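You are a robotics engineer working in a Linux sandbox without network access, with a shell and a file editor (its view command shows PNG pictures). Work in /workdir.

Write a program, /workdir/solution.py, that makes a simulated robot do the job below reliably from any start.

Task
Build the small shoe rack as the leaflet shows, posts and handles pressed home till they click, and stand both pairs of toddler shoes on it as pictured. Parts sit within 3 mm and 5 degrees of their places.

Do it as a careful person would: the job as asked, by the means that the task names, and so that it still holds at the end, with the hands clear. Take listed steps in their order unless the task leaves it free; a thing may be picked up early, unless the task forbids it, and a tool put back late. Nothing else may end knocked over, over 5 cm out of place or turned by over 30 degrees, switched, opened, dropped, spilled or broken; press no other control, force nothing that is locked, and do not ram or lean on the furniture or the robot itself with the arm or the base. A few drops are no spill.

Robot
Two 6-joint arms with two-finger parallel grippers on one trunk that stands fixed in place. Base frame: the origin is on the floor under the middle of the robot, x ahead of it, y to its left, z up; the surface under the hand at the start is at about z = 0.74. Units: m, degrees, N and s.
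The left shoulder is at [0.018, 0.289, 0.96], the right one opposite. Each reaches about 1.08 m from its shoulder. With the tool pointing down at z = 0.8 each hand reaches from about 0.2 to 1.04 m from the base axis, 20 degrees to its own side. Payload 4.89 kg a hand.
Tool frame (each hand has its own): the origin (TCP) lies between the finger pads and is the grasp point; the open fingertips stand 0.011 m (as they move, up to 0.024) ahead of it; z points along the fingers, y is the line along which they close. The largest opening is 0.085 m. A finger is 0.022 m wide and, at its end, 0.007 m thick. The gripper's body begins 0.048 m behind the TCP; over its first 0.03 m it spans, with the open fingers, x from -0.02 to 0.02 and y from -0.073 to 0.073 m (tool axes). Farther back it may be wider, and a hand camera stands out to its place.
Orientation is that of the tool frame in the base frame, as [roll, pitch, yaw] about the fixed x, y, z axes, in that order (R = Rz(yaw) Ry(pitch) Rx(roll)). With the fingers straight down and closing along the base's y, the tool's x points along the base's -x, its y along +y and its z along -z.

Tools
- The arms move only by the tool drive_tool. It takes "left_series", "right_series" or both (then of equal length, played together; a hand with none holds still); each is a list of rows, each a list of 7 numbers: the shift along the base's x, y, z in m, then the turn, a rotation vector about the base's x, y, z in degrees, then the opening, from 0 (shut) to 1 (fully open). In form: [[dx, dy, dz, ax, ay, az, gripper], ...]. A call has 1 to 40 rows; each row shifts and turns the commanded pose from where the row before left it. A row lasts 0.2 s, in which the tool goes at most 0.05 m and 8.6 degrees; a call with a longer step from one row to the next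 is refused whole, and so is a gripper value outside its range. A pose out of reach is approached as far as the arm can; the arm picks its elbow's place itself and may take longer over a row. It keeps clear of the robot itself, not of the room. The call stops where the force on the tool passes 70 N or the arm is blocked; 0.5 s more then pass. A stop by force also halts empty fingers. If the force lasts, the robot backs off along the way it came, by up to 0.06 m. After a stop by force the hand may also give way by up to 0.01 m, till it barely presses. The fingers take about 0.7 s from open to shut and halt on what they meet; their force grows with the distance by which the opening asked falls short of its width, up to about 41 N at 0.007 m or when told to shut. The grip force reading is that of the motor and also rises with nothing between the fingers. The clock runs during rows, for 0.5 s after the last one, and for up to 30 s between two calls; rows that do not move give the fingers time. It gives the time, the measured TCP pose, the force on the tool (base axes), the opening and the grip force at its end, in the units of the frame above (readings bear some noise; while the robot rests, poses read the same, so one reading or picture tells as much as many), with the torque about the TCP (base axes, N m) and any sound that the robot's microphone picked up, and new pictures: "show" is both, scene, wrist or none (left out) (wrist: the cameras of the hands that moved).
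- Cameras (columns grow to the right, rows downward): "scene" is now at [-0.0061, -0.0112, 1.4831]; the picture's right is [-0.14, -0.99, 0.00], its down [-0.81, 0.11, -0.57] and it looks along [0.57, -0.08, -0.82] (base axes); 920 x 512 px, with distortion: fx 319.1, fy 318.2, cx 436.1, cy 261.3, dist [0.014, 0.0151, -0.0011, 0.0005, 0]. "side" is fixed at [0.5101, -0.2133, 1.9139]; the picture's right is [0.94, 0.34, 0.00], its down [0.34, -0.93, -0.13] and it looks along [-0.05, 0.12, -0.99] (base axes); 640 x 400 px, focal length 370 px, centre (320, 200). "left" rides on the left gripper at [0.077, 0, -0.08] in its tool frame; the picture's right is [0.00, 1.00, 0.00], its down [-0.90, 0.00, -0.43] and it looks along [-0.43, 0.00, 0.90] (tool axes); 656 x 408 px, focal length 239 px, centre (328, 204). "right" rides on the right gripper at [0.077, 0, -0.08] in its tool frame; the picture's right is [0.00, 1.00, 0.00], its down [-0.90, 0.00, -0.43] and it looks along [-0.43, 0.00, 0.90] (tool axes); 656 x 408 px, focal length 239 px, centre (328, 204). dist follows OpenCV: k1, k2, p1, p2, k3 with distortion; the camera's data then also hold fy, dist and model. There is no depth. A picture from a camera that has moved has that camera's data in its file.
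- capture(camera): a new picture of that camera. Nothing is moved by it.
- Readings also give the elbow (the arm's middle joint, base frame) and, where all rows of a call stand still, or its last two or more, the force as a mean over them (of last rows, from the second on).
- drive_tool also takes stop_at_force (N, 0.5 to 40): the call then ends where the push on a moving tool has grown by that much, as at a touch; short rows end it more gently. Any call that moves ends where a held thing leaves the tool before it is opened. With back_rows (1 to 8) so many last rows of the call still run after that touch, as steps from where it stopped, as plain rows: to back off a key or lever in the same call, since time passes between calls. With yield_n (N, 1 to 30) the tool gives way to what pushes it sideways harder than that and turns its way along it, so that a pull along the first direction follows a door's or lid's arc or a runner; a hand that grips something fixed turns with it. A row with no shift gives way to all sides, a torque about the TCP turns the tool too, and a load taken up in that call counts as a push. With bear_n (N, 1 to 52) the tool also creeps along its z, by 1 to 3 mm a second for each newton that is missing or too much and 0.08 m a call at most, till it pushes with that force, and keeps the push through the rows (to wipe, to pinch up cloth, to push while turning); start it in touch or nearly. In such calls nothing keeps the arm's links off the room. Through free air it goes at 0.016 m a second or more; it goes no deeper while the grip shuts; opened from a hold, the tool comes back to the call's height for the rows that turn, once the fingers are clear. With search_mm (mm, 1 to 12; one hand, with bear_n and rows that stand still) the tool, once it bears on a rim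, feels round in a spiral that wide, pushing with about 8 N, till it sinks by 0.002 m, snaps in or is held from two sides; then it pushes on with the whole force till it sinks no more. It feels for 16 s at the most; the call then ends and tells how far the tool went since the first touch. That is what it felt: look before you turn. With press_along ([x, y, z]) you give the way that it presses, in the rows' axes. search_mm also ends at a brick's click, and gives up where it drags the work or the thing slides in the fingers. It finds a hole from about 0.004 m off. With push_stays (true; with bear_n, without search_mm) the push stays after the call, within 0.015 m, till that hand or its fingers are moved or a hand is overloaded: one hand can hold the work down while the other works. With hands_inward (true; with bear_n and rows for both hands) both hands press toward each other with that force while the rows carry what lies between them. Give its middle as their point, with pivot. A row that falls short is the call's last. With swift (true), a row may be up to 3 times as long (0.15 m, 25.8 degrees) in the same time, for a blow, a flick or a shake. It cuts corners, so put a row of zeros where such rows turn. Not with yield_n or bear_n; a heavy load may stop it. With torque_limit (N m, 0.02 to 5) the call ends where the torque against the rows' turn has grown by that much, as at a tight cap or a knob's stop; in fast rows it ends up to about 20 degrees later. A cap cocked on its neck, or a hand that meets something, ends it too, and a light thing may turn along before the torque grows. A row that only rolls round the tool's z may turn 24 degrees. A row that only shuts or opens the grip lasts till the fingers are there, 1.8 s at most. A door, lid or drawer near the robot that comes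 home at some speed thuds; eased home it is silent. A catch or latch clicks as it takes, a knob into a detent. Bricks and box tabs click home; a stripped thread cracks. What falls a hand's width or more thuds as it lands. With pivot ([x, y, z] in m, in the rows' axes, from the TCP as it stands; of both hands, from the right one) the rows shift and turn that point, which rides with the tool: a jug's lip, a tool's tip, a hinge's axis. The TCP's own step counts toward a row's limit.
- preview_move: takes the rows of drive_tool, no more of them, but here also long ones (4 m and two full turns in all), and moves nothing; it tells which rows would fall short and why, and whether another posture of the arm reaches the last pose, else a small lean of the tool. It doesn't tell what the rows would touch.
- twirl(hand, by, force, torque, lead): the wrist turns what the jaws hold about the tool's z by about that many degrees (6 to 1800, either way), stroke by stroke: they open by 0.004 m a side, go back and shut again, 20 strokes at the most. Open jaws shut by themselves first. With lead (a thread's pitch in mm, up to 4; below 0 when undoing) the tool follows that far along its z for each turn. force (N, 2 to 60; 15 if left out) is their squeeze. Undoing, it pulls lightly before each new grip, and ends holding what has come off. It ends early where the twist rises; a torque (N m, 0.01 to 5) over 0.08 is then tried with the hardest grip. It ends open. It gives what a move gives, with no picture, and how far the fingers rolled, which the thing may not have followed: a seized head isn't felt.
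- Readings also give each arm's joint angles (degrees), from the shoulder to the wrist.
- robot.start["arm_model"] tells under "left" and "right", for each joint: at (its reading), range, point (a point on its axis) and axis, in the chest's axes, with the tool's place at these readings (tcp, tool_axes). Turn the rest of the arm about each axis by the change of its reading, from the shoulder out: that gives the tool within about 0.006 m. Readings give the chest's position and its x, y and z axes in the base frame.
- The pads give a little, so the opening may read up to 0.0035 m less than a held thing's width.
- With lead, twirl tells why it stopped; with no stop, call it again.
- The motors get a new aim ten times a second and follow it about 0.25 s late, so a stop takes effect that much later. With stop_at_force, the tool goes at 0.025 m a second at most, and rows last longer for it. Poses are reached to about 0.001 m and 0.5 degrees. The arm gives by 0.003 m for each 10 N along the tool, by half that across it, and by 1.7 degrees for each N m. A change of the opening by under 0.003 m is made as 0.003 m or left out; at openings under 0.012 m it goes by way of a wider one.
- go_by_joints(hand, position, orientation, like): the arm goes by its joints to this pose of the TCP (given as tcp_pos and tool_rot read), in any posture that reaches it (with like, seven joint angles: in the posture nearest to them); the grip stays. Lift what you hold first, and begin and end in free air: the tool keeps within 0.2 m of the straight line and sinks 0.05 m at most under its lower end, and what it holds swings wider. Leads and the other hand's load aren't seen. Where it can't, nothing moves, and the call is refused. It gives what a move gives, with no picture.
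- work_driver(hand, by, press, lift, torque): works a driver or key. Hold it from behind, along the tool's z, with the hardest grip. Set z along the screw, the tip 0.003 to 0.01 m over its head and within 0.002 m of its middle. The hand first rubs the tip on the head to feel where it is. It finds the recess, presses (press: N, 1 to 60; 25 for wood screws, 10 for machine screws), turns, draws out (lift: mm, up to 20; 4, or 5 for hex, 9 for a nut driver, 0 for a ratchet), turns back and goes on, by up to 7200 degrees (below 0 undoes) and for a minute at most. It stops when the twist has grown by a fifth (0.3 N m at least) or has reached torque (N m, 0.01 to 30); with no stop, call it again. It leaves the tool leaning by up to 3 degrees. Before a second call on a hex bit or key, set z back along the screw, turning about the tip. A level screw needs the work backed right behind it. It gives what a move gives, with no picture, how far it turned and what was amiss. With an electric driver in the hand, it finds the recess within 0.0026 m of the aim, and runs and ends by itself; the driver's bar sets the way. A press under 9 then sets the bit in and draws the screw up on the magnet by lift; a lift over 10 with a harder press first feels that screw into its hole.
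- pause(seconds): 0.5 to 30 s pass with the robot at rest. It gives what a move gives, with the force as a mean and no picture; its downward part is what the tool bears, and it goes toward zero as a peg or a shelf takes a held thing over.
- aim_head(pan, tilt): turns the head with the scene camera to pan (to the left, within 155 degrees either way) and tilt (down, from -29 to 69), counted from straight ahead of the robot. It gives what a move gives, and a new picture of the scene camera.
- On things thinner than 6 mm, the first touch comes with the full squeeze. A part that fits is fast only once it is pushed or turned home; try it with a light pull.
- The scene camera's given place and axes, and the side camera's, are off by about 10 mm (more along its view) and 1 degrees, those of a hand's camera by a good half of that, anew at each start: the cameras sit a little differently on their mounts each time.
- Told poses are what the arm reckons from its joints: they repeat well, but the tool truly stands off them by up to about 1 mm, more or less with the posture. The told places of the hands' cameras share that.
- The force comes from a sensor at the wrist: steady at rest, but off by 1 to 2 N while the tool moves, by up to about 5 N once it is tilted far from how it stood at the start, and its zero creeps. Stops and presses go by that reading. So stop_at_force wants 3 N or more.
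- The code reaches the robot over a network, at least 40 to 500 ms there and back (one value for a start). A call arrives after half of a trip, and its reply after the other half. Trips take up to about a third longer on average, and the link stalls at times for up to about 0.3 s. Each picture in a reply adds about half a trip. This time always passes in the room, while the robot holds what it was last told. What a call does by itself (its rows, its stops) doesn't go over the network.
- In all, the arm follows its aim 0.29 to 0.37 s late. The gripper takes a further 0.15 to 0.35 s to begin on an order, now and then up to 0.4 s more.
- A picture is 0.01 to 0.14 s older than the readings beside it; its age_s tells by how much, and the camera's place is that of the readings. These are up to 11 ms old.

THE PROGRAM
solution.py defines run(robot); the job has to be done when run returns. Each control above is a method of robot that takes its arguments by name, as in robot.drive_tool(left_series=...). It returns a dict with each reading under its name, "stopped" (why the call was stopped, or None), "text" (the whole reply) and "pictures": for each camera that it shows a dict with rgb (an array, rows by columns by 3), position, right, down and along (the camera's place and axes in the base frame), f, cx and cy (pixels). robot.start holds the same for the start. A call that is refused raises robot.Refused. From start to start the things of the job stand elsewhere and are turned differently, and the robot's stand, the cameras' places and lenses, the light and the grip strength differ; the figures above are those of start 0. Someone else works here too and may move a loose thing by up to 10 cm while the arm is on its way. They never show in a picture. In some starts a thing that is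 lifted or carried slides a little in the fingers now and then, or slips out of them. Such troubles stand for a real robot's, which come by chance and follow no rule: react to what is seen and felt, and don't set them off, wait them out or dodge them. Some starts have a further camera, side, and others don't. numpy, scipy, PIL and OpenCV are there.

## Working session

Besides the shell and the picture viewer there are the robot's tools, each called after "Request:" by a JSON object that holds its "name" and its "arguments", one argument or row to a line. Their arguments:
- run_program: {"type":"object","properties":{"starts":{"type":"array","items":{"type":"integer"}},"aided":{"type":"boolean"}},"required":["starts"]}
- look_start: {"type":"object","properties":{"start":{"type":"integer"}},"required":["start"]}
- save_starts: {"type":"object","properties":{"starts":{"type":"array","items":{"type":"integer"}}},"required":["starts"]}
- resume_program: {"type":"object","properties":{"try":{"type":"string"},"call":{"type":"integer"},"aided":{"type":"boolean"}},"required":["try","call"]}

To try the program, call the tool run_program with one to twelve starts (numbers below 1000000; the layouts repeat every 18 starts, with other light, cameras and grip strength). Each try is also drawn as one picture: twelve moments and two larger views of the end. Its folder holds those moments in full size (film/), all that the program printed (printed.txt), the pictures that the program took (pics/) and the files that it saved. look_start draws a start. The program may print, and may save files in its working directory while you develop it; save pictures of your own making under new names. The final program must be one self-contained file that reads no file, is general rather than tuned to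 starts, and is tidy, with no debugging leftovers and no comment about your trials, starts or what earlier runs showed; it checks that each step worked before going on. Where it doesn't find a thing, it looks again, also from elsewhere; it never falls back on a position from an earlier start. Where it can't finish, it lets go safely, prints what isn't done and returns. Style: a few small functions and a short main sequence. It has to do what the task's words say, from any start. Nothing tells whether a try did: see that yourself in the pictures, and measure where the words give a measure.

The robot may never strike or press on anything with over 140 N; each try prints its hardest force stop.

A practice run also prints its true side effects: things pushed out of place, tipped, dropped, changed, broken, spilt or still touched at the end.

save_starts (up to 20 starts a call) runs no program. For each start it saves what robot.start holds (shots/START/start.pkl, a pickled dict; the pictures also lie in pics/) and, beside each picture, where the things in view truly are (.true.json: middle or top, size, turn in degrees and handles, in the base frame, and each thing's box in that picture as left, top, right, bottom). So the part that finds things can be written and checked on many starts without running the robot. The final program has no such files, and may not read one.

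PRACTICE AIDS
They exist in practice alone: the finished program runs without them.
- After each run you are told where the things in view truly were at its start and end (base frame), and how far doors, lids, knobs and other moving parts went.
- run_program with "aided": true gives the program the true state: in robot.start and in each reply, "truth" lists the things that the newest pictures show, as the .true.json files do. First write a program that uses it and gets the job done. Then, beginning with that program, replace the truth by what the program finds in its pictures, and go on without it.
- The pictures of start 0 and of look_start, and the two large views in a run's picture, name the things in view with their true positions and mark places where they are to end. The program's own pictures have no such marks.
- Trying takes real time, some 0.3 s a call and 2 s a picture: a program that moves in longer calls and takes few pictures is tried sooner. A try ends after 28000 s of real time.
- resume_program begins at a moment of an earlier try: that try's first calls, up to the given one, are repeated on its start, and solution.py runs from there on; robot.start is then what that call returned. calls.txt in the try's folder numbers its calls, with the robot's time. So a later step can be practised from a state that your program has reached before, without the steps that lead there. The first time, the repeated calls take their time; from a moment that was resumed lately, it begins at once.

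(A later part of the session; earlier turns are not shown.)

Request:
{"name": "run_program", "arguments": {
  "starts": [20,21,22,23,24,25,26,27,28,29,30,31],
  "aided": true
}}

```text
start 20: the program ran to its end; ended at 477 s after 225 calls; force stops 0; side effects: none; picture: runs/013_start20/film.png
truly, at the start (base frame, m): bottom tier middle [0.588, -0.065, 0.767], turned -90.0 degrees; end rail middle [0.403, 0.05, 0.773], turned -90.0 degrees; end rail middle [0.403, 0.118, 0.773], turned -90.0 degrees; shelf rod middle [0.498, -0.316, 0.763], turned 0.0 degrees; shelf rod middle [0.498, -0.358, 0.763], turned 0.0 degrees; shelf rod middle [0.498, -0.4, 0.763], turned 0.0 degrees; shelf rod middle [0.498, -0.442, 0.763], turned 0.0 degrees; shelf rod middle [0.498, -0.484, 0.763], turned 0.0 degrees; left pink toddler shoe middle [0.588, 0.21, 0.783], turned 4.0 degrees; right pink toddler shoe middle [0.424, 0.341, 0.783], turned -80.0 degrees; left teal toddler shoe middle [0.624, 0.406, 0.78], turned -100.0 degrees; right teal toddler shoe middle [0.405, 0.219, 0.783], turned 7.0 degrees; rack post middle [0.362, -0.029, 0.812], turned -90.0 degrees; rack post middle [0.434, -0.029, 0.812], turned -90.0 degrees; rack post middle [0.362, -0.101, 0.812], turned -90.0 degrees; rack post middle [0.434, -0.101, 0.812], turned -90.0 degrees
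truly, at the end (base frame, m): bottom tier middle [0.588, -0.065, 0.767], turned -90.0 degrees; end rail middle [0.403, 0.05, 0.773], turned -90.0 degrees; end rail middle [0.403, 0.118, 0.773], turned -90.0 degrees; shelf rod middle [0.498, -0.316, 0.763], turned 0.0 degrees; shelf rod middle [0.498, -0.358, 0.763], turned 0.0 degrees; shelf rod middle [0.498, -0.4, 0.763], turned 0.0 degrees; shelf rod middle [0.498, -0.442, 0.763], turned 0.0 degrees; shelf rod middle [0.498, -0.484, 0.763], turned 0.0 degrees; left pink toddler shoe middle [0.588, 0.21, 0.783], turned 4.0 degrees; right pink toddler shoe middle [0.425, 0.341, 0.783], turned -80.0 degrees; left teal toddler shoe middle [0.625, 0.406, 0.78], turned -100.0 degrees; right teal toddler shoe middle [0.405, 0.219, 0.783], turned 7.0 degrees; rack post middle [0.529, 0.1, 0.824], turned 37.0 degrees; rack post middle [0.649, 0.1, 0.824], turned -84.0 degrees; rack post middle [0.362, -0.101, 0.812], turned -90.0 degrees; rack post middle [0.434, -0.101, 0.812], turned -90.0 degrees
post: dropped on purpose; looking again
post: dropped on purpose; looking again
Stopped: the post could not be put in its place. Not done: post, post, post, end rail, end rail, rod, rod, rod, rod, rod, handle, handle, left pink shoe, right pink shoe, left teal shoe, right teal shoe

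start 21: the program ran to its end; ended at 333 s after 137 calls; force stops 0; side effects: none; picture: runs/013_start21/film.png
truly, at the start (base frame, m): bottom tier middle [0.638, -0.065, 0.767], turned -90.0 degrees; end rail middle [0.453, 0.05, 0.773], turned -90.0 degrees; end rail middle [0.437, 0.118, 0.773], turned -113.0 degrees; shelf rod middle [0.548, -0.316, 0.763], turned 0.0 degrees; shelf rod middle [0.548, -0.358, 0.763], turned 0.0 degrees; shelf rod middle [0.548, -0.4, 0.763], turned 0.0 degrees; shelf rod middle [0.548, -0.442, 0.763], turned 0.0 degrees; shelf rod middle [0.548, -0.484, 0.763], turned 0.0 degrees; left pink toddler shoe middle [0.638, 0.21, 0.783], turned 4.0 degrees; right pink toddler shoe middle [0.416, 0.329, 0.783], turned 155.0 degrees; left teal toddler shoe middle [0.602, 0.413, 0.778], turned -20.0 degrees; right teal toddler shoe middle [0.416, 0.212, 0.783], turned -174.0 degrees; rack post middle [0.412, -0.029, 0.812], turned -90.0 degrees; rack post middle [0.484, -0.029, 0.812], turned -90.0 degrees; rack post middle [0.412, -0.101, 0.812], turned -90.0 degrees; rack post middle [0.484, -0.101, 0.812], turned -90.0 degrees
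truly, at the end (base frame, m): bottom tier middle [0.638, -0.065, 0.767], turned -90.0 degrees; end rail middle [0.639, -0.23, 0.89], turned -90.0 degrees; end rail middle [0.442, 0.132, 0.763], turned -113.0 degrees; shelf rod middle [0.548, -0.316, 0.763], turned 0.0 degrees; shelf rod middle [0.548, -0.358, 0.763], turned 0.0 degrees; shelf rod middle [0.548, -0.4, 0.763], turned 0.0 degrees; shelf rod middle [0.548, -0.442, 0.763], turned 0.0 degrees; shelf rod middle [0.548, -0.484, 0.763], turned 0.0 degrees; left pink toddler shoe middle [0.638, 0.21, 0.783], turned 4.0 degrees; right pink toddler shoe middle [0.416, 0.329, 0.783], turned 155.0 degrees; left teal toddler shoe middle [0.602, 0.413, 0.778], turned -20.0 degrees; right teal toddler shoe middle [0.416, 0.212, 0.783], turned -174.0 degrees; rack post middle [0.578, 0.1, 0.824], turned -89.0 degrees; rack post middle [0.698, 0.1, 0.824], turned -86.0 degrees; rack post middle [0.579, -0.23, 0.824], turned -95.0 degrees; rack post middle [0.699, -0.23, 0.824], turned -91.0 degrees
end rail: dropped on purpose; looking again
end rail: no end rail is within grasp; looking again
Stopped: stuck. Not done: end rail, rod, rod, rod, rod, rod, handle, handle, left pink shoe, right pink shoe, left teal shoe, right teal shoe

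start 22: the program ran to its end; ended at 656 s after 259 calls; force stops 0; side effects: none; picture: runs/013_start22/film.png
truly, at the start (base frame, m): bottom tier middle [0.588, 0.035, 0.767], turned -90.0 degrees; end rail middle [0.365, 0.156, 0.773], turned -76.0 degrees; end rail middle [0.418, 0.235, 0.773], turned -99.0 degrees; shelf rod middle [0.498, -0.216, 0.763], turned 0.0 degrees; shelf rod middle [0.498, -0.258, 0.763], turned 0.0 degrees; shelf rod middle [0.498, -0.3, 0.763], turned 0.0 degrees; shelf rod middle [0.498, -0.342, 0.763], turned 0.0 degrees; shelf rod middle [0.498, -0.384, 0.763], turned 0.0 degrees; left pink toddler shoe middle [0.588, 0.31, 0.783], turned 4.0 degrees; right pink toddler shoe middle [0.419, 0.463, 0.783], turned 131.0 degrees; left teal toddler shoe middle [0.618, 0.442, 0.783], turned -132.0 degrees; right teal toddler shoe middle [0.405, 0.317, 0.783], turned 174.0 degrees; rack post middle [0.362, 0.071, 0.812], turned -90.0 degrees; rack post middle [0.434, 0.071, 0.812], turned -90.0 degrees; rack post middle [0.362, -0.001, 0.812], turned -90.0 degrees; rack post middle [0.434, -0.001, 0.812], turned -90.0 degrees
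truly, at the end (base frame, m): bottom tier middle [0.588, 0.035, 0.767], turned -90.0 degrees; end rail middle [0.365, 0.156, 0.773], turned -76.0 degrees; end rail middle [0.418, 0.235, 0.773], turned -99.0 degrees; shelf rod middle [0.498, -0.216, 0.763], turned 0.0 degrees; shelf rod middle [0.498, -0.258, 0.763], turned 0.0 degrees; shelf rod middle [0.498, -0.3, 0.763], turned 0.0 degrees; shelf rod middle [0.498, -0.342, 0.763], turned 0.0 degrees; shelf rod middle [0.498, -0.384, 0.763], turned 0.0 degrees; left pink toddler shoe middle [0.588, 0.31, 0.783], turned 4.0 degrees; right pink toddler shoe middle [0.419, 0.463, 0.783], turned 131.0 degrees; left teal toddler shoe middle [0.618, 0.442, 0.783], turned -132.0 degrees; right teal toddler shoe middle [0.405, 0.317, 0.783], turned 173.0 degrees; rack post middle [0.528, 0.2, 0.824], turned -87.0 degrees; rack post middle [0.595, 0.226, 0.758], turned 92.0 degrees; rack post middle [0.648, -0.13, 0.824], turned -88.0 degrees; rack post middle [0.648, 0.2, 0.824], turned -93.0 degrees
post: dropped on purpose; looking again
post: no post is within grasp; looking again
post: the fingers met something on their way round the post; looking again
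post: the fingers met something on their way round the post; looking again
post: the fingers met something on their way round the post; looking again
post: the fingers met something on their way round the post; looking again
post: the fingers met something on their way round the post; looking again
post: the fingers met something on their way round the post; looking again
post: the fingers met something on their way round the post; looking again
Stopped: the post could not be put in its place. Not done: post, end rail, end rail, rod, rod, rod, rod, rod, handle, handle, left pink shoe, right pink shoe, left teal shoe, right teal shoe

start 23: the program crashed; ended at 686 s after 277 calls; force stops 0; side effects: none; picture: runs/013_start23/film.png
truly, at the start (base frame, m): bottom tier middle [0.692, -0.009, 0.767], turned -91.0 degrees; end rail middle [0.469, 0.12, 0.773], turned -91.0 degrees; end rail middle [0.51, 0.177, 0.773], turned -91.0 degrees; shelf rod middle [0.597, -0.259, 0.763], turned -1.0 degrees; shelf rod middle [0.597, -0.301, 0.763], turned -1.0 degrees; shelf rod middle [0.596, -0.343, 0.763], turned -1.0 degrees; shelf rod middle [0.595, -0.385, 0.763], turned -1.0 degrees; shelf rod middle [0.595, -0.427, 0.763], turned -1.0 degrees; left pink toddler shoe middle [0.697, 0.265, 0.783], turned 3.0 degrees; right pink toddler shoe middle [0.494, 0.411, 0.783], turned -87.0 degrees; left teal toddler shoe middle [0.742, 0.418, 0.783], turned 22.0 degrees; right teal toddler shoe middle [0.522, 0.269, 0.783], turned 6.0 degrees; rack post middle [0.466, 0.031, 0.812], turned -91.0 degrees; rack post middle [0.538, 0.029, 0.812], turned -91.0 degrees; rack post middle [0.465, -0.041, 0.812], turned -91.0 degrees; rack post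 middle [0.537, -0.043, 0.812], turned -91.0 degrees
truly, at the end (base frame, m): bottom tier middle [0.692, -0.009, 0.767], turned -91.0 degrees; end rail middle [0.689, -0.175, 0.89], turned -91.0 degrees; end rail middle [0.695, 0.156, 0.89], turned 89.0 degrees; shelf rod middle [0.753, -0.011, 0.898], turned 89.0 degrees; shelf rod middle [0.679, -0.069, 0.843], turned 78.0 degrees; shelf rod middle [0.723, -0.01, 0.898], turned 89.0 degrees; shelf rod middle [0.596, -0.384, 0.763], turned -1.0 degrees; shelf rod middle [0.595, -0.427, 0.763], turned -1.0 degrees; left pink toddler shoe middle [0.697, 0.265, 0.783], turned 3.0 degrees; right pink toddler shoe middle [0.495, 0.411, 0.783], turned -87.0 degrees; left teal toddler shoe middle [0.742, 0.418, 0.783], turned 22.0 degrees; right teal toddler shoe middle [0.522, 0.269, 0.783], turned 6.0 degrees; rack post middle [0.635, 0.157, 0.824], turned -88.0 degrees; rack post middle [0.755, 0.155, 0.824], turned -88.0 degrees; rack post middle [0.629, -0.173, 0.824], turned -83.0 degrees; rack post middle [0.749, -0.175, 0.824], turned -93.0 degrees
ath))
                             ~~~~~~~~^^^^^^^
  File "solution.py", line 610, in move
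    self.drive(rows + [STILL], **options)
    ~~~~~~~~~~^^^^^^^^^^^^^^^^^^^^^^^^^^^
  File "solution.py", line 1302, in _drv
    if k is None: return _dr(self,rows,**o)
                         ~~~^^^^^^^^^^^^^^^
  File "solution.py", line 600, in drive
    raise Mishap(reply['stopped'])
<run_path>.Mishap: stopped in row 18 (right hand): the arm was blocked; the commanded pose is now the measured one

During handling of the above exception, another exception occurred:

Traceback (most recent call last):
  File "solution.py", line 1214, in run
    work_through(bench, todo)
    ~~~~~~~~~~~~^^^^^^^^^^^^^
  File "solution.py", line 1317, in work_through
    try: fit(bench,*todo[0]); _log('DONE',k.name)
         ~~~^^^^^^^^^^^^^^^^
  File "solution.py", line 1186, in fit
    let_go(bench)
    ~~~~~~^^^^^^^
  File "solution.py", line 1089, in let_go
    arm.move(away, *rise, pace=0.4)
    ~~~~~~~~^^^^^^^^^^^^^^^^^^^^^^^
  File "solution.py", line 610, in move
    self.drive(rows + [STILL], **options)
    ~~~~~~~~~~^^^^^^^^^^^^^^^^^^^^^^^^^^^
  File "solution.py", line 1302, in _drv
    if k is None: return _dr(self,rows,**o)
                         ~~~^^^^^^^^^^^^^^^
  File "solution.py", line 600, in drive
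    raise Mishap(reply['stopped'])
<run_path>.Mishap: stopped in row 3 (right hand): the arm was blocked; the commanded pose is now the measured one

During handling of the above exception, another exception occurred:

Traceback (most recent call last):
  File "solution.py", line 1285, in run
    try: _run(robot)
         ~~~~^^^^^^^
  File "solution.py", line 1219, in run
    let_go(bench)
    ~~~~~~^^^^^^^
  File "solution.py", line 1089, in let_go
    arm.move(away, *rise, pace=0.4)
    ~~~~~~~~^^^^^^^^^^^^^^^^^^^^^^^
  File "solution.py", line 610, in move
    self.drive(rows + [STILL], **options)
    ~~~~~~~~~~^^^^^^^^^^^^^^^^^^^^^^^^^^^
  File "solution.py", line 1302, in _drv
    if k is None: return _dr(self,rows,**o)
                         ~~~^^^^^^^^^^^^^^^
  File "solution.py", line 600, in drive
    raise Mishap(reply['stopped'])
<run_path>.Mishap: stopped in row 3 (right hand): the arm was blocked; the commanded pose is now the measured one

start 24: the program ran to its end; ended at 1536 s after 619 calls; force stops 0; side effects: kr rail1 was dropped, not set down; kr pink left was dropped, not set down; kr teal right was dropped, not set down; kr rail0 was dropped, not set down; picture: runs/013_start24/film.png
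truly, at the start (base frame, m): bottom tier middle [0.738, -0.015, 0.767], turned -90.0 degrees; end rail middle [0.553, 0.1, 0.773], turned -90.0 degrees; end rail middle [0.553, 0.168, 0.773], turned -90.0 degrees; shelf rod middle [0.648, -0.266, 0.763], turned 0.0 degrees; shelf rod middle [0.648, -0.308, 0.763], turned 0.0 degrees; shelf rod middle [0.648, -0.35, 0.763], turned 0.0 degrees; shelf rod middle [0.648, -0.392, 0.763], turned 0.0 degrees; shelf rod middle [0.648, -0.434, 0.763], turned 0.0 degrees; left pink toddler shoe middle [0.782, 0.268, 0.783], turned 173.0 degrees; right pink toddler shoe middle [0.536, 0.448, 0.781], turned 79.0 degrees; left teal toddler shoe middle [0.744, 0.423, 0.783], turned 155.0 degrees; right teal toddler shoe middle [0.563, 0.261, 0.783], turned 7.0 degrees; rack post middle [0.512, 0.021, 0.812], turned -90.0 degrees; rack post middle [0.584, 0.021, 0.812], turned -90.0 degrees; rack post middle [0.512, -0.051, 0.812], turned -90.0 degrees; rack post middle [0.584, -0.051, 0.812], turned -90.0 degrees
truly, at the end (base frame, m): bottom tier middle [0.738, -0.015, 0.767], turned -90.0 degrees; end rail middle [0.739, -0.18, 0.89], turned -90.0 degrees; end rail middle [0.739, 0.15, 0.89], turned 90.0 degrees; shelf rod middle [0.799, -0.016, 0.898], turned 90.0 degrees; shelf rod middle [0.769, -0.015, 0.898], turned 90.0 degrees; shelf rod middle [0.739, -0.015, 0.898], turned 90.0 degrees; shelf rod middle [0.709, -0.014, 0.898], turned 90.0 degrees; shelf rod middle [0.679, -0.016, 0.898], turned 90.0 degrees; left pink toddler shoe middle [0.741, 0.094, 0.937], turned 0.0 degrees; right pink toddler shoe middle [0.741, 0.026, 0.937], turned 0.0 degrees; left teal toddler shoe middle [0.741, -0.056, 0.937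], turned -1.0 degrees; right teal toddler shoe middle [0.502, -0.014, 0.771], turned 51.0 degrees; rack post middle [0.678, -0.18, 0.824], turned 10.0 degrees; rack post middle [0.798, 0.15, 0.824], turned -89.0 degrees; rack post middle [0.798, -0.18, 0.824], turned -94.0 degrees; rack post middle [0.678, 0.15, 0.824], turned -92.0 degrees
post: dropped on purpose; looking again
post: the post is no longer where it was; looking again
end rail: dropped on purpose; looking again
end rail: dropped on purpose; looking again
rod: dropped on purpose; looking again
rod: dropped on purpose; looking again
handle: dropped on purpose; looking again
handle: dropped on purpose; looking again
left pink shoe: dropped on purpose; looking again
right pink shoe: dropped on purpose; looking again
right teal shoe: dropped on purpose; looking again
right teal shoe: the right teal shoe is no longer where it was; looking again
right teal shoe: the right teal shoe is no longer where it was; looking again
right teal shoe: the right teal shoe is no longer where it was; looking again
right teal shoe: the right teal shoe is no longer where it was; looking again
right teal shoe: the right teal shoe is no longer where it was; looking again
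right teal shoe: the right teal shoe is no longer where it was; looking again
right teal shoe: the right teal shoe is no longer where it was; looking again

start 25: the program crashed; ended at 395 s after 162 calls; force stops 0; side effects: none; picture: runs/013_start25/film.png
truly, at the start (base frame, m): bottom tier middle [0.543, -0.052, 0.767], turned -89.0 degrees; end rail middle [0.357, 0.06, 0.773], turned -89.0 degrees; end rail middle [0.356, 0.128, 0.773], turned -89.0 degrees; shelf rod middle [0.456, -0.305, 0.763], turned 1.0 degrees; shelf rod middle [0.457, -0.347, 0.763], turned 1.0 degrees; shelf rod middle [0.458, -0.389, 0.763], turned 1.0 degrees; shelf rod middle [0.458, -0.431, 0.763], turned 1.0 degrees; shelf rod middle [0.459, -0.473, 0.763], turned 1.0 degrees; left pink toddler shoe middle [0.539, 0.222, 0.783], turned 5.0 degrees; right pink toddler shoe middle [0.358, 0.356, 0.783], turned -134.0 degrees; left teal toddler shoe middle [0.589, 0.363, 0.783], turned 7.0 degrees; right teal toddler shoe middle [0.364, 0.221, 0.783], turned 8.0 degrees; rack post middle [0.317, -0.019, 0.812], turned -89.0 degrees; rack post middle [0.389, -0.018, 0.812], turned -89.0 degrees; rack post middle [0.318, -0.091, 0.812], turned -89.0 degrees; rack post middle [0.39, -0.09, 0.812], turned -89.0 degrees
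truly, at the end (base frame, m): bottom tier middle [0.544, -0.052, 0.767], turned -89.0 degrees; end rail middle [0.545, -0.218, 0.89], turned -89.0 degrees; end rail middle [0.542, 0.113, 0.89], turned 91.0 degrees; shelf rod middle [0.582, -0.098, 0.839], turned -78.0 degrees; shelf rod middle [0.456, -0.347, 0.763], turned 1.0 degrees; shelf rod middle [0.458, -0.389, 0.763], turned 1.0 degrees; shelf rod middle [0.458, -0.431, 0.763], turned 1.0 degrees; shelf rod middle [0.459, -0.473, 0.763], turned 1.0 degrees; left pink toddler shoe middle [0.539, 0.222, 0.783], turned 5.0 degrees; right pink toddler shoe middle [0.358, 0.356, 0.783], turned -134.0 degrees; left teal toddler shoe middle [0.589, 0.363, 0.783], turned 7.0 degrees; right teal toddler shoe middle [0.364, 0.221, 0.783], turned 8.0 degrees; rack post middle [0.482, 0.112, 0.824], turned -90.0 degrees; rack post middle [0.602, 0.113, 0.824], turned -90.0 degrees; rack post middle [0.485, -0.218, 0.824], turned -89.0 degrees; rack post middle [0.605, -0.217, 0.824], turned -91.0 degrees
  ~^^^^^^^^
  File "solution.py", line 1153, in bring
    pick_up(bench, part, move)
    ~~~~~~~^^^^^^^^^^^^^^^^^^^
  File "solution.py", line 1294, in pick_up
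    _pu(b,p,m)
    ~~~^^^^^^^
  File "solution.py", line 1252, in g
    try: r=f(*a,**k)
           ~^^^^^^^^
  File "solution.py", line 1025, in pick_up
    raise Mishap(f'the {part.kind.name} is no longer where it was')
<run_path>.Mishap: the rod is no longer where it was

During handling of the above exception, another exception occurred:

Traceback (most recent call last):
  File "solution.py", line 1214, in run
    work_through(bench, todo)
    ~~~~~~~~~~~~^^^^^^^^^^^^^
  File "solution.py", line 1317, in work_through
    try: fit(bench,*todo[0]); _log('DONE',k.name)
         ~~~^^^^^^^^^^^^^^^^
  File "solution.py", line 1186, in fit
    let_go(bench)
    ~~~~~~^^^^^^^
  File "solution.py", line 1089, in let_go
    arm.move(away, *rise, pace=0.4)
    ~~~~~~~~^^^^^^^^^^^^^^^^^^^^^^^
  File "solution.py", line 610, in move
    self.drive(rows + [STILL], **options)
    ~~~~~~~~~~^^^^^^^^^^^^^^^^^^^^^^^^^^^
  File "solution.py", line 1302, in _drv
    if k is None: return _dr(self,rows,**o)
                         ~~~^^^^^^^^^^^^^^^
  File "solution.py", line 600, in drive
    raise Mishap(reply['stopped'])
<run_path>.Mishap: stopped in row 2 (left hand): the arm was blocked (forearm on something outside); the commanded pose is now the measured one

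During handling of the above exception, another exception occurred:

Traceback (most recent call last):
  File "solution.py", line 1285, in run
    try: _run(robot)
         ~~~~^^^^^^^
  File "solution.py", line 1219, in run
    let_go(bench)
    ~~~~~~^^^^^^^
  File "solution.py", line 1089, in let_go
    arm.move(away, *rise, pace=0.4)
    ~~~~~~~~^^^^^^^^^^^^^^^^^^^^^^^
  File "solution.py", line 610, in move
    self.drive(rows + [STILL], **options)
    ~~~~~~~~~~^^^^^^^^^^^^^^^^^^^^^^^^^^^
  File "solution.py", line 1302, in _drv
    if k is None: return _dr(self,rows,**o)
                         ~~~^^^^^^^^^^^^^^^
  File "solution.py", line 600, in drive
    raise Mishap(reply['stopped'])
<run_path>.Mishap: stopped in row 4 (left hand): the arm was blocked (forearm on something outside); the commanded pose is now the measured one

start 26: the program ran to its end; ended at 1139 s after 531 calls; force stops 0; side effects: kr teal left was dropped, not set down; kr rod2 was dropped, not set down; kr teal right was dropped, not set down; kr pink right was dropped, not set down; picture: runs/013_start26/film.png
truly, at the start (base frame, m): bottom tier middle [0.688, 0.035, 0.767], turned -90.0 degrees; end rail middle [0.503, 0.15, 0.773], turned -90.0 degrees; end rail middle [0.472, 0.209, 0.773], turned 107.0 degrees; shelf rod middle [0.598, -0.216, 0.763], turned 0.0 degrees; shelf rod middle [0.598, -0.258, 0.763], turned 0.0 degrees; shelf rod middle [0.598, -0.3, 0.763], turned 0.0 degrees; shelf rod middle [0.598, -0.342, 0.763], turned 0.0 degrees; shelf rod middle [0.598, -0.384, 0.763], turned 0.0 degrees; left pink toddler shoe middle [0.688, 0.31, 0.783], turned 4.0 degrees; right pink toddler shoe middle [0.473, 0.445, 0.783], turned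 114.0 degrees; left teal toddler shoe middle [0.693, 0.447, 0.783], turned 179.0 degrees; right teal toddler shoe middle [0.513, 0.31, 0.783], turned 7.0 degrees; rack post middle [0.462, 0.071, 0.812], turned -90.0 degrees; rack post middle [0.534, 0.071, 0.812], turned -90.0 degrees; rack post middle [0.462, -0.001, 0.812], turned -90.0 degrees; rack post middle [0.534, -0.001, 0.812], turned -90.0 degrees
truly, at the end (base frame, m): bottom tier middle [0.688, 0.035, 0.767], turned -90.0 degrees; end rail middle [0.688, -0.131, 0.89], turned -90.0 degrees; end rail middle [0.689, 0.2, 0.89], turned 90.0 degrees; shelf rod middle [0.656, -0.184, 0.755], turned 3.0 degrees; shelf rod middle [0.749, 0.035, 0.899], turned 90.0 degrees; shelf rod middle [0.719, 0.034, 0.898], turned 90.0 degrees; shelf rod middle [0.689, 0.035, 0.898], turned 90.0 degrees; shelf rod middle [0.658, 0.035, 0.898], turned 90.0 degrees; left pink toddler shoe middle [0.691, 0.143, 0.937], turned -1.0 degrees; right pink toddler shoe middle [0.69, 0.075, 0.937], turned 1.0 degrees; left teal toddler shoe middle [0.69, -0.007, 0.937], turned -2.0 degrees; right teal toddler shoe middle [0.691, -0.073, 0.937], turned 0.0 degrees; rack post middle [0.628, 0.2, 0.824], turned -90.0 degrees; rack post middle [0.748, 0.2, 0.824], turned -85.0 degrees; rack post middle [0.628, -0.13, 0.824], turned -97.0 degrees; rack post middle [0.748, -0.13, 0.824], turned -92.0 degrees
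post: dropped on purpose; looking again
end rail: dropped on purpose; looking again
rod: dropped on purpose; looking again
rod: dropped on purpose; looking again
rod: no rod is within grasp; looking again
handle: the handle has moved; looking again
handle: dropped on purpose; looking again
handle: dropped on purpose; looking again
left pink shoe: dropped on purpose; looking again
right pink shoe: dropped on purpose; looking again
left teal shoe: dropped on purpose; looking again
right teal shoe: dropped on purpose; looking again

start 27: the program ran to its end; ended at 961 s after 437 calls; force stops 0; side effects: none; picture: runs/013_start27/film.png
truly, at the start (base frame, m): bottom tier middle [0.693, -0.026, 0.767], turned -90.0 degrees; end rail middle [0.508, 0.09, 0.773], turned -90.0 degrees; end rail middle [0.509, 0.158, 0.773], turned -90.0 degrees; shelf rod middle [0.601, -0.277, 0.763], turned 0.0 degrees; shelf rod middle [0.601, -0.319, 0.763], turned 0.0 degrees; shelf rod middle [0.601, -0.361, 0.763], turned 0.0 degrees; shelf rod middle [0.6, -0.403, 0.763], turned 0.0 degrees; shelf rod middle [0.6, -0.445, 0.763], turned 0.0 degrees; left pink toddler shoe middle [0.689, 0.452, 0.778], turned -22.0 degrees; right pink toddler shoe middle [0.496, 0.379, 0.783], turned 149.0 degrees; left teal toddler shoe middle [0.68, 0.31, 0.783], turned -179.0 degrees; right teal toddler shoe middle [0.523, 0.233, 0.783], turned -12.0 degrees; rack post middle [0.467, 0.011, 0.812], turned -90.0 degrees; rack post middle [0.539, 0.011, 0.812], turned -90.0 degrees; rack post middle [0.466, -0.061, 0.812], turned -90.0 degrees; rack post middle [0.538, -0.061, 0.812], turned -90.0 degrees
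truly, at the end (base frame, m): bottom tier middle [0.693, -0.026, 0.767], turned -90.0 degrees; end rail middle [0.692, -0.191, 0.89], turned -90.0 degrees; end rail middle [0.694, 0.139, 0.89], turned 90.0 degrees; shelf rod middle [0.753, -0.026, 0.898], turned 90.0 degrees; shelf rod middle [0.724, -0.027, 0.898], turned 90.0 degrees; shelf rod middle [0.694, -0.028, 0.898], turned 90.0 degrees; shelf rod middle [0.663, -0.027, 0.898], turned 90.0 degrees; shelf rod middle [0.633, -0.027, 0.898], turned 90.0 degrees; left pink toddler shoe middle [0.697, 0.081, 0.937], turned -2.0 degrees; right pink toddler shoe middle [0.694, 0.015, 0.937], turned 0.0 degrees; left teal toddler shoe middle [0.694, -0.066, 0.937], turned -1.0 degrees; right teal toddler shoe middle [0.696, -0.134, 0.937], turned 1.0 degrees; rack post middle [0.634, 0.139, 0.824], turned -90.0 degrees; rack post middle [0.754, 0.138, 0.824], turned -90.0 degrees; rack post middle [0.632, -0.191, 0.824], turned -91.0 degrees; rack post middle [0.752, -0.192, 0.824], turned -91.0 degrees
end rail: dropped on purpose; looking again
rod: dropped on purpose; looking again
handle: dropped on purpose; looking again
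handle: the left arm fell short; looking again
handle: no handle is within grasp; looking again
left pink shoe: dropped on purpose; looking again
right pink shoe: dropped on purpose; looking again
right teal shoe: dropped on purpose; looking again

start 28: the program ran to its end; ended at 1527 s after 559 calls; force stops 0; side effects: none; picture: runs/013_start28/film.png
truly, at the start (base frame, m): bottom tier middle [0.638, -0.015, 0.767], turned -90.0 degrees; end rail middle [0.453, 0.1, 0.773], turned -90.0 degrees; end rail middle [0.472, 0.17, 0.773], turned -98.0 degrees; shelf rod middle [0.548, -0.266, 0.763], turned 0.0 degrees; shelf rod middle [0.548, -0.308, 0.763], turned 0.0 degrees; shelf rod middle [0.548, -0.35, 0.763], turned 0.0 degrees; shelf rod middle [0.548, -0.392, 0.763], turned 0.0 degrees; shelf rod middle [0.548, -0.434, 0.763], turned 0.0 degrees; left pink toddler shoe middle [0.638, 0.26, 0.783], turned 4.0 degrees; right pink toddler shoe middle [0.413, 0.42, 0.783], turned -37.0 degrees; left teal toddler shoe middle [0.641, 0.393, 0.783], turned -5.0 degrees; right teal toddler shoe middle [0.463, 0.26, 0.783], turned 7.0 degrees; rack post middle [0.412, 0.021, 0.812], turned -90.0 degrees; rack post middle [0.484, 0.021, 0.812], turned -90.0 degrees; rack post middle [0.412, -0.051, 0.812], turned -90.0 degrees; rack post middle [0.484, -0.051, 0.812], turned -90.0 degrees
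truly, at the end (base frame, m): bottom tier middle [0.638, -0.015, 0.767], turned -90.0 degrees; end rail middle [0.638, -0.18, 0.89], turned -90.0 degrees; end rail middle [0.639, 0.15, 0.89], turned 90.0 degrees; shelf rod middle [0.698, -0.015, 0.898], turned 90.0 degrees; shelf rod middle [0.668, -0.015, 0.898], turned 90.0 degrees; shelf rod middle [0.638, -0.015, 0.898], turned 90.0 degrees; shelf rod middle [0.608, -0.014, 0.898], turned 90.0 degrees; shelf rod middle [0.579, -0.016, 0.898], turned 90.0 degrees; left pink toddler shoe middle [0.641, 0.092, 0.937], turned -1.0 degrees; right pink toddler shoe middle [0.639, 0.027, 0.937], turned 2.0 degrees; left teal toddler shoe middle [0.774, 0.016, 0.777], turned -107.0 degrees; right teal toddler shoe middle [0.64, -0.123, 0.937], turned 1.0 degrees; rack post middle [0.578, 0.15, 0.824], turned -82.0 degrees; rack post middle [0.698, 0.15, 0.824], turned -90.0 degrees; rack post middle [0.578, -0.18, 0.824], turned -88.0 degrees; rack post middle [0.698, -0.18, 0.824], turned -89.0 degrees
post: dropped on purpose; looking again
end rail: dropped on purpose; looking again
rod: dropped on purpose; looking again
rod: dropped on purpose; looking again
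handle: dropped on purpose; looking again
handle: the left arm fell short; looking again
left pink shoe: dropped on purpose; looking again
left teal shoe: dropped on purpose; looking again
left teal shoe: the left teal shoe is no longer where it was; looking again
left teal shoe: the left teal shoe is no longer where it was; looking again
left teal shoe: the left teal shoe is no longer where it was; looking again
left teal shoe: the left teal shoe is no longer where it was; looking again
left teal shoe: the left teal shoe is no longer where it was; looking again
left teal shoe: the left teal shoe is no longer where it was; looking again
left teal shoe: the left teal shoe is no longer where it was; looking again

start 29: the program ran to its end; ended at 1381 s after 582 calls; force stops 0; side effects: none; picture: runs/013_start29/film.png
truly, at the start (base frame, m): bottom tier middle [0.688, -0.015, 0.767], turned -90.0 degrees; end rail middle [0.503, 0.1, 0.773], turned -90.0 degrees; end rail middle [0.503, 0.168, 0.773], turned -90.0 degrees; shelf rod middle [0.598, -0.266, 0.763], turned 0.0 degrees; shelf rod middle [0.598, -0.308, 0.763], turned 0.0 degrees; shelf rod middle [0.598, -0.35, 0.763], turned 0.0 degrees; shelf rod middle [0.598, -0.392, 0.763], turned 0.0 degrees; shelf rod middle [0.598, -0.434, 0.763], turned 0.0 degrees; left pink toddler shoe middle [0.688, 0.26, 0.783], turned 4.0 degrees; right pink toddler shoe middle [0.488, 0.407, 0.783], turned 160.0 degrees; left teal toddler shoe middle [0.741, 0.35, 0.783], turned -7.0 degrees; right teal toddler shoe middle [0.513, 0.261, 0.783], turned 7.0 degrees; rack post middle [0.462, 0.021, 0.812], turned -90.0 degrees; rack post middle [0.534, 0.021, 0.812], turned -90.0 degrees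; rack post middle [0.462, -0.051, 0.812], turned -90.0 degrees; rack post middle [0.534, -0.051, 0.812], turned -90.0 degrees
truly, at the end (base frame, m): bottom tier middle [0.688, -0.015, 0.767], turned -90.0 degrees; end rail middle [0.689, -0.18, 0.89], turned -90.0 degrees; end rail middle [0.688, 0.151, 0.89], turned 90.0 degrees; shelf rod middle [0.749, -0.014, 0.898], turned 90.0 degrees; shelf rod middle [0.719, -0.015, 0.898], turned 90.0 degrees; shelf rod middle [0.689, -0.016, 0.898], turned 90.0 degrees; shelf rod middle [0.659, -0.013, 0.898], turned 90.0 degrees; shelf rod middle [0.629, -0.014, 0.898], turned 90.0 degrees; left pink toddler shoe middle [0.69, 0.094, 0.937], turned 0.0 degrees; right pink toddler shoe middle [0.691, 0.027, 0.937], turned 1.0 degrees; left teal toddler shoe middle [0.691, -0.054, 0.937], turned -1.0 degrees; right teal toddler shoe middle [0.659, -0.13, 0.926], turned -35.0 degrees; rack post middle [0.628, 0.15, 0.824], turned -90.0 degrees; rack post middle [0.748, 0.15, 0.824], turned -89.0 degrees; rack post middle [0.629, -0.18, 0.824], turned 64.0 degrees; rack post middle [0.749, -0.18, 0.824], turned -89.0 degrees
post: dropped on purpose; looking again
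end rail: the end rail has moved; looking again
end rail: dropped on purpose; looking again
rod: dropped on purpose; looking again
rod: dropped on purpose; looking again
rod: dropped on purpose; looking again
handle: dropped on purpose; looking again
handle: dropped on purpose; looking again
handle: the handle is no longer where it was; looking again
left pink shoe: dropped on purpose; looking again
left pink shoe: the left pink shoe is no longer where it was; looking again
right pink shoe: dropped on purpose; looking again
right teal shoe: dropped on purpose; looking again
right teal shoe: the right teal shoe is no longer where it was; looking again
right teal shoe: the right teal shoe is no longer where it was; looking again
right teal shoe: no right teal shoe is within grasp; looking again

start 30: the program ran to its end; ended at 809 s after 366 calls; force stops 0; side effects: none; picture: runs/013_start30/film.png
truly, at the start (base frame, m): bottom tier middle [0.641, 0.041, 0.767], turned -90.0 degrees; end rail middle [0.441, 0.132, 0.773], turned -72.0 degrees; end rail middle [0.456, 0.223, 0.773], turned -90.0 degrees; shelf rod middle [0.552, -0.211, 0.763], turned 0.0 degrees; shelf rod middle [0.552, -0.253, 0.763], turned 0.0 degrees; shelf rod middle [0.552, -0.295, 0.763], turned 0.0 degrees; shelf rod middle [0.552, -0.337, 0.763], turned 0.0 degrees; shelf rod middle [0.552, -0.379, 0.763], turned 0.0 degrees; left pink toddler shoe middle [0.641, 0.315, 0.783], turned 4.0 degrees; right pink toddler shoe middle [0.438, 0.496, 0.783], turned 68.0 degrees; left teal toddler shoe middle [0.634, 0.517, 0.779], turned 99.0 degrees; right teal toddler shoe middle [0.416, 0.33, 0.783], turned 179.0 degrees; rack post middle [0.415, 0.076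, 0.812], turned -90.0 degrees; rack post middle [0.487, 0.076, 0.812], turned -90.0 degrees; rack post middle [0.415, 0.004, 0.812], turned -90.0 degrees; rack post middle [0.487, 0.004, 0.812], turned -90.0 degrees
truly, at the end (base frame, m): bottom tier middle [0.642, 0.04, 0.767], turned -90.0 degrees; end rail middle [0.441, 0.132, 0.773], turned -71.0 degrees; end rail middle [0.456, 0.223, 0.773], turned -90.0 degrees; shelf rod middle [0.552, -0.211, 0.763], turned 0.0 degrees; shelf rod middle [0.552, -0.253, 0.763], turned 0.0 degrees; shelf rod middle [0.552, -0.295, 0.763], turned 0.0 degrees; shelf rod middle [0.552, -0.337, 0.763], turned 0.0 degrees; shelf rod middle [0.552, -0.379, 0.763], turned 0.0 degrees; left pink toddler shoe middle [0.641, 0.315, 0.783], turned 4.0 degrees; right pink toddler shoe middle [0.431, 0.52, 0.778], turned 89.0 degrees; left teal toddler shoe middle [0.638, 0.522, 0.778], turned 96.0 degrees; right teal toddler shoe middle [0.417, 0.329, 0.783], turned 178.0 degrees; rack post middle [0.583, 0.206, 0.824], turned -170.0 degrees; rack post middle [0.703, 0.205, 0.824], turned -82.0 degrees; rack post middle [0.58, -0.124, 0.824], turned -93.0 degrees; rack post middle [0.7, -0.125, 0.824], turned -92.0 degrees
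post: dropped on purpose; looking again
post: dropped on purpose; looking again
post: the fingers met something on their way round the post; looking again
post: the fingers met something on their way round the post; looking again
post: the fingers met something on their way round the post; looking again
post: the fingers met something on their way round the post; looking again
post: dropped on purpose; looking again
post: the post is not where it was let go; looking again
Stopped: the post could not be put in its place. Not done: post, end rail, end rail, rod, rod, rod, rod, rod, handle, handle, left pink shoe, right pink shoe, left teal shoe, right teal shoe

start 31: the program ran to its end; ended at 393 s after 166 calls; force stops 0; side effects: none; picture: runs/013_start31/film.png
truly, at the start (base frame, m): bottom tier middle [0.544, -0.087, 0.767], turned -89.0 degrees; end rail middle [0.366, -0.005, 0.773], turned 94.0 degrees; end rail middle [0.357, 0.094, 0.773], turned -89.0 degrees; shelf rod middle [0.456, -0.339, 0.763], turned 1.0 degrees; shelf rod middle [0.457, -0.381, 0.763], turned 1.0 degrees; shelf rod middle [0.457, -0.422, 0.763], turned 1.0 degrees; shelf rod middle [0.458, -0.464, 0.763], turned 1.0 degrees; shelf rod middle [0.458, -0.506, 0.763], turned 1.0 degrees; left pink toddler shoe middle [0.424, 0.389, 0.778], turned -180.0 degrees; right pink toddler shoe middle [0.365, 0.287, 0.783], turned -5.0 degrees; left teal toddler shoe middle [0.515, 0.237, 0.783], turned 117.0 degrees; right teal toddler shoe middle [0.348, 0.18, 0.783], turned 161.0 degrees; rack post middle [0.317, -0.053, 0.812], turned -89.0 degrees; rack post middle [0.389, -0.052, 0.812], turned -89.0 degrees; rack post middle [0.318, -0.125, 0.812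], turned -89.0 degrees; rack post middle [0.39, -0.124, 0.812], turned -89.0 degrees
truly, at the end (base frame, m): bottom tier middle [0.544, -0.087, 0.767], turned -89.0 degrees; end rail middle [0.366, -0.005, 0.773], turned 94.0 degrees; end rail middle [0.357, 0.094, 0.773], turned -89.0 degrees; shelf rod middle [0.456, -0.337, 0.763], turned 1.0 degrees; shelf rod middle [0.457, -0.382, 0.763], turned 1.0 degrees; shelf rod middle [0.457, -0.422, 0.763], turned 1.0 degrees; shelf rod middle [0.458, -0.464, 0.763], turned 1.0 degrees; shelf rod middle [0.458, -0.506, 0.763], turned 1.0 degrees; left pink toddler shoe middle [0.424, 0.389, 0.778], turned -180.0 degrees; right pink toddler shoe middle [0.365, 0.287, 0.783], turned -5.0 degrees; left teal toddler shoe middle [0.516, 0.237, 0.783], turned 117.0 degrees; right teal toddler shoe middle [0.348, 0.18, 0.783], turned 161.0 degrees; rack post middle [0.483, 0.078, 0.824], turned -86.0 degrees; rack post middle [0.603, 0.079, 0.824], turned -87.0 degrees; rack post middle [0.527, -0.317, 0.772], turned -131.0 degrees; rack post middle [0.606, -0.251, 0.824], turned -91.0 degrees
post: dropped on purpose; looking again
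post: dropped on purpose; looking again
post: the post is no longer where it was; looking again
post: the post is no longer where it was; looking again
post: no post is within grasp; looking again
Stopped: stuck. Not done: post, end rail, end rail, rod, rod, rod, rod, rod, handle, handle, left pink shoe, right pink shoe, left teal shoe, right teal shoe
```

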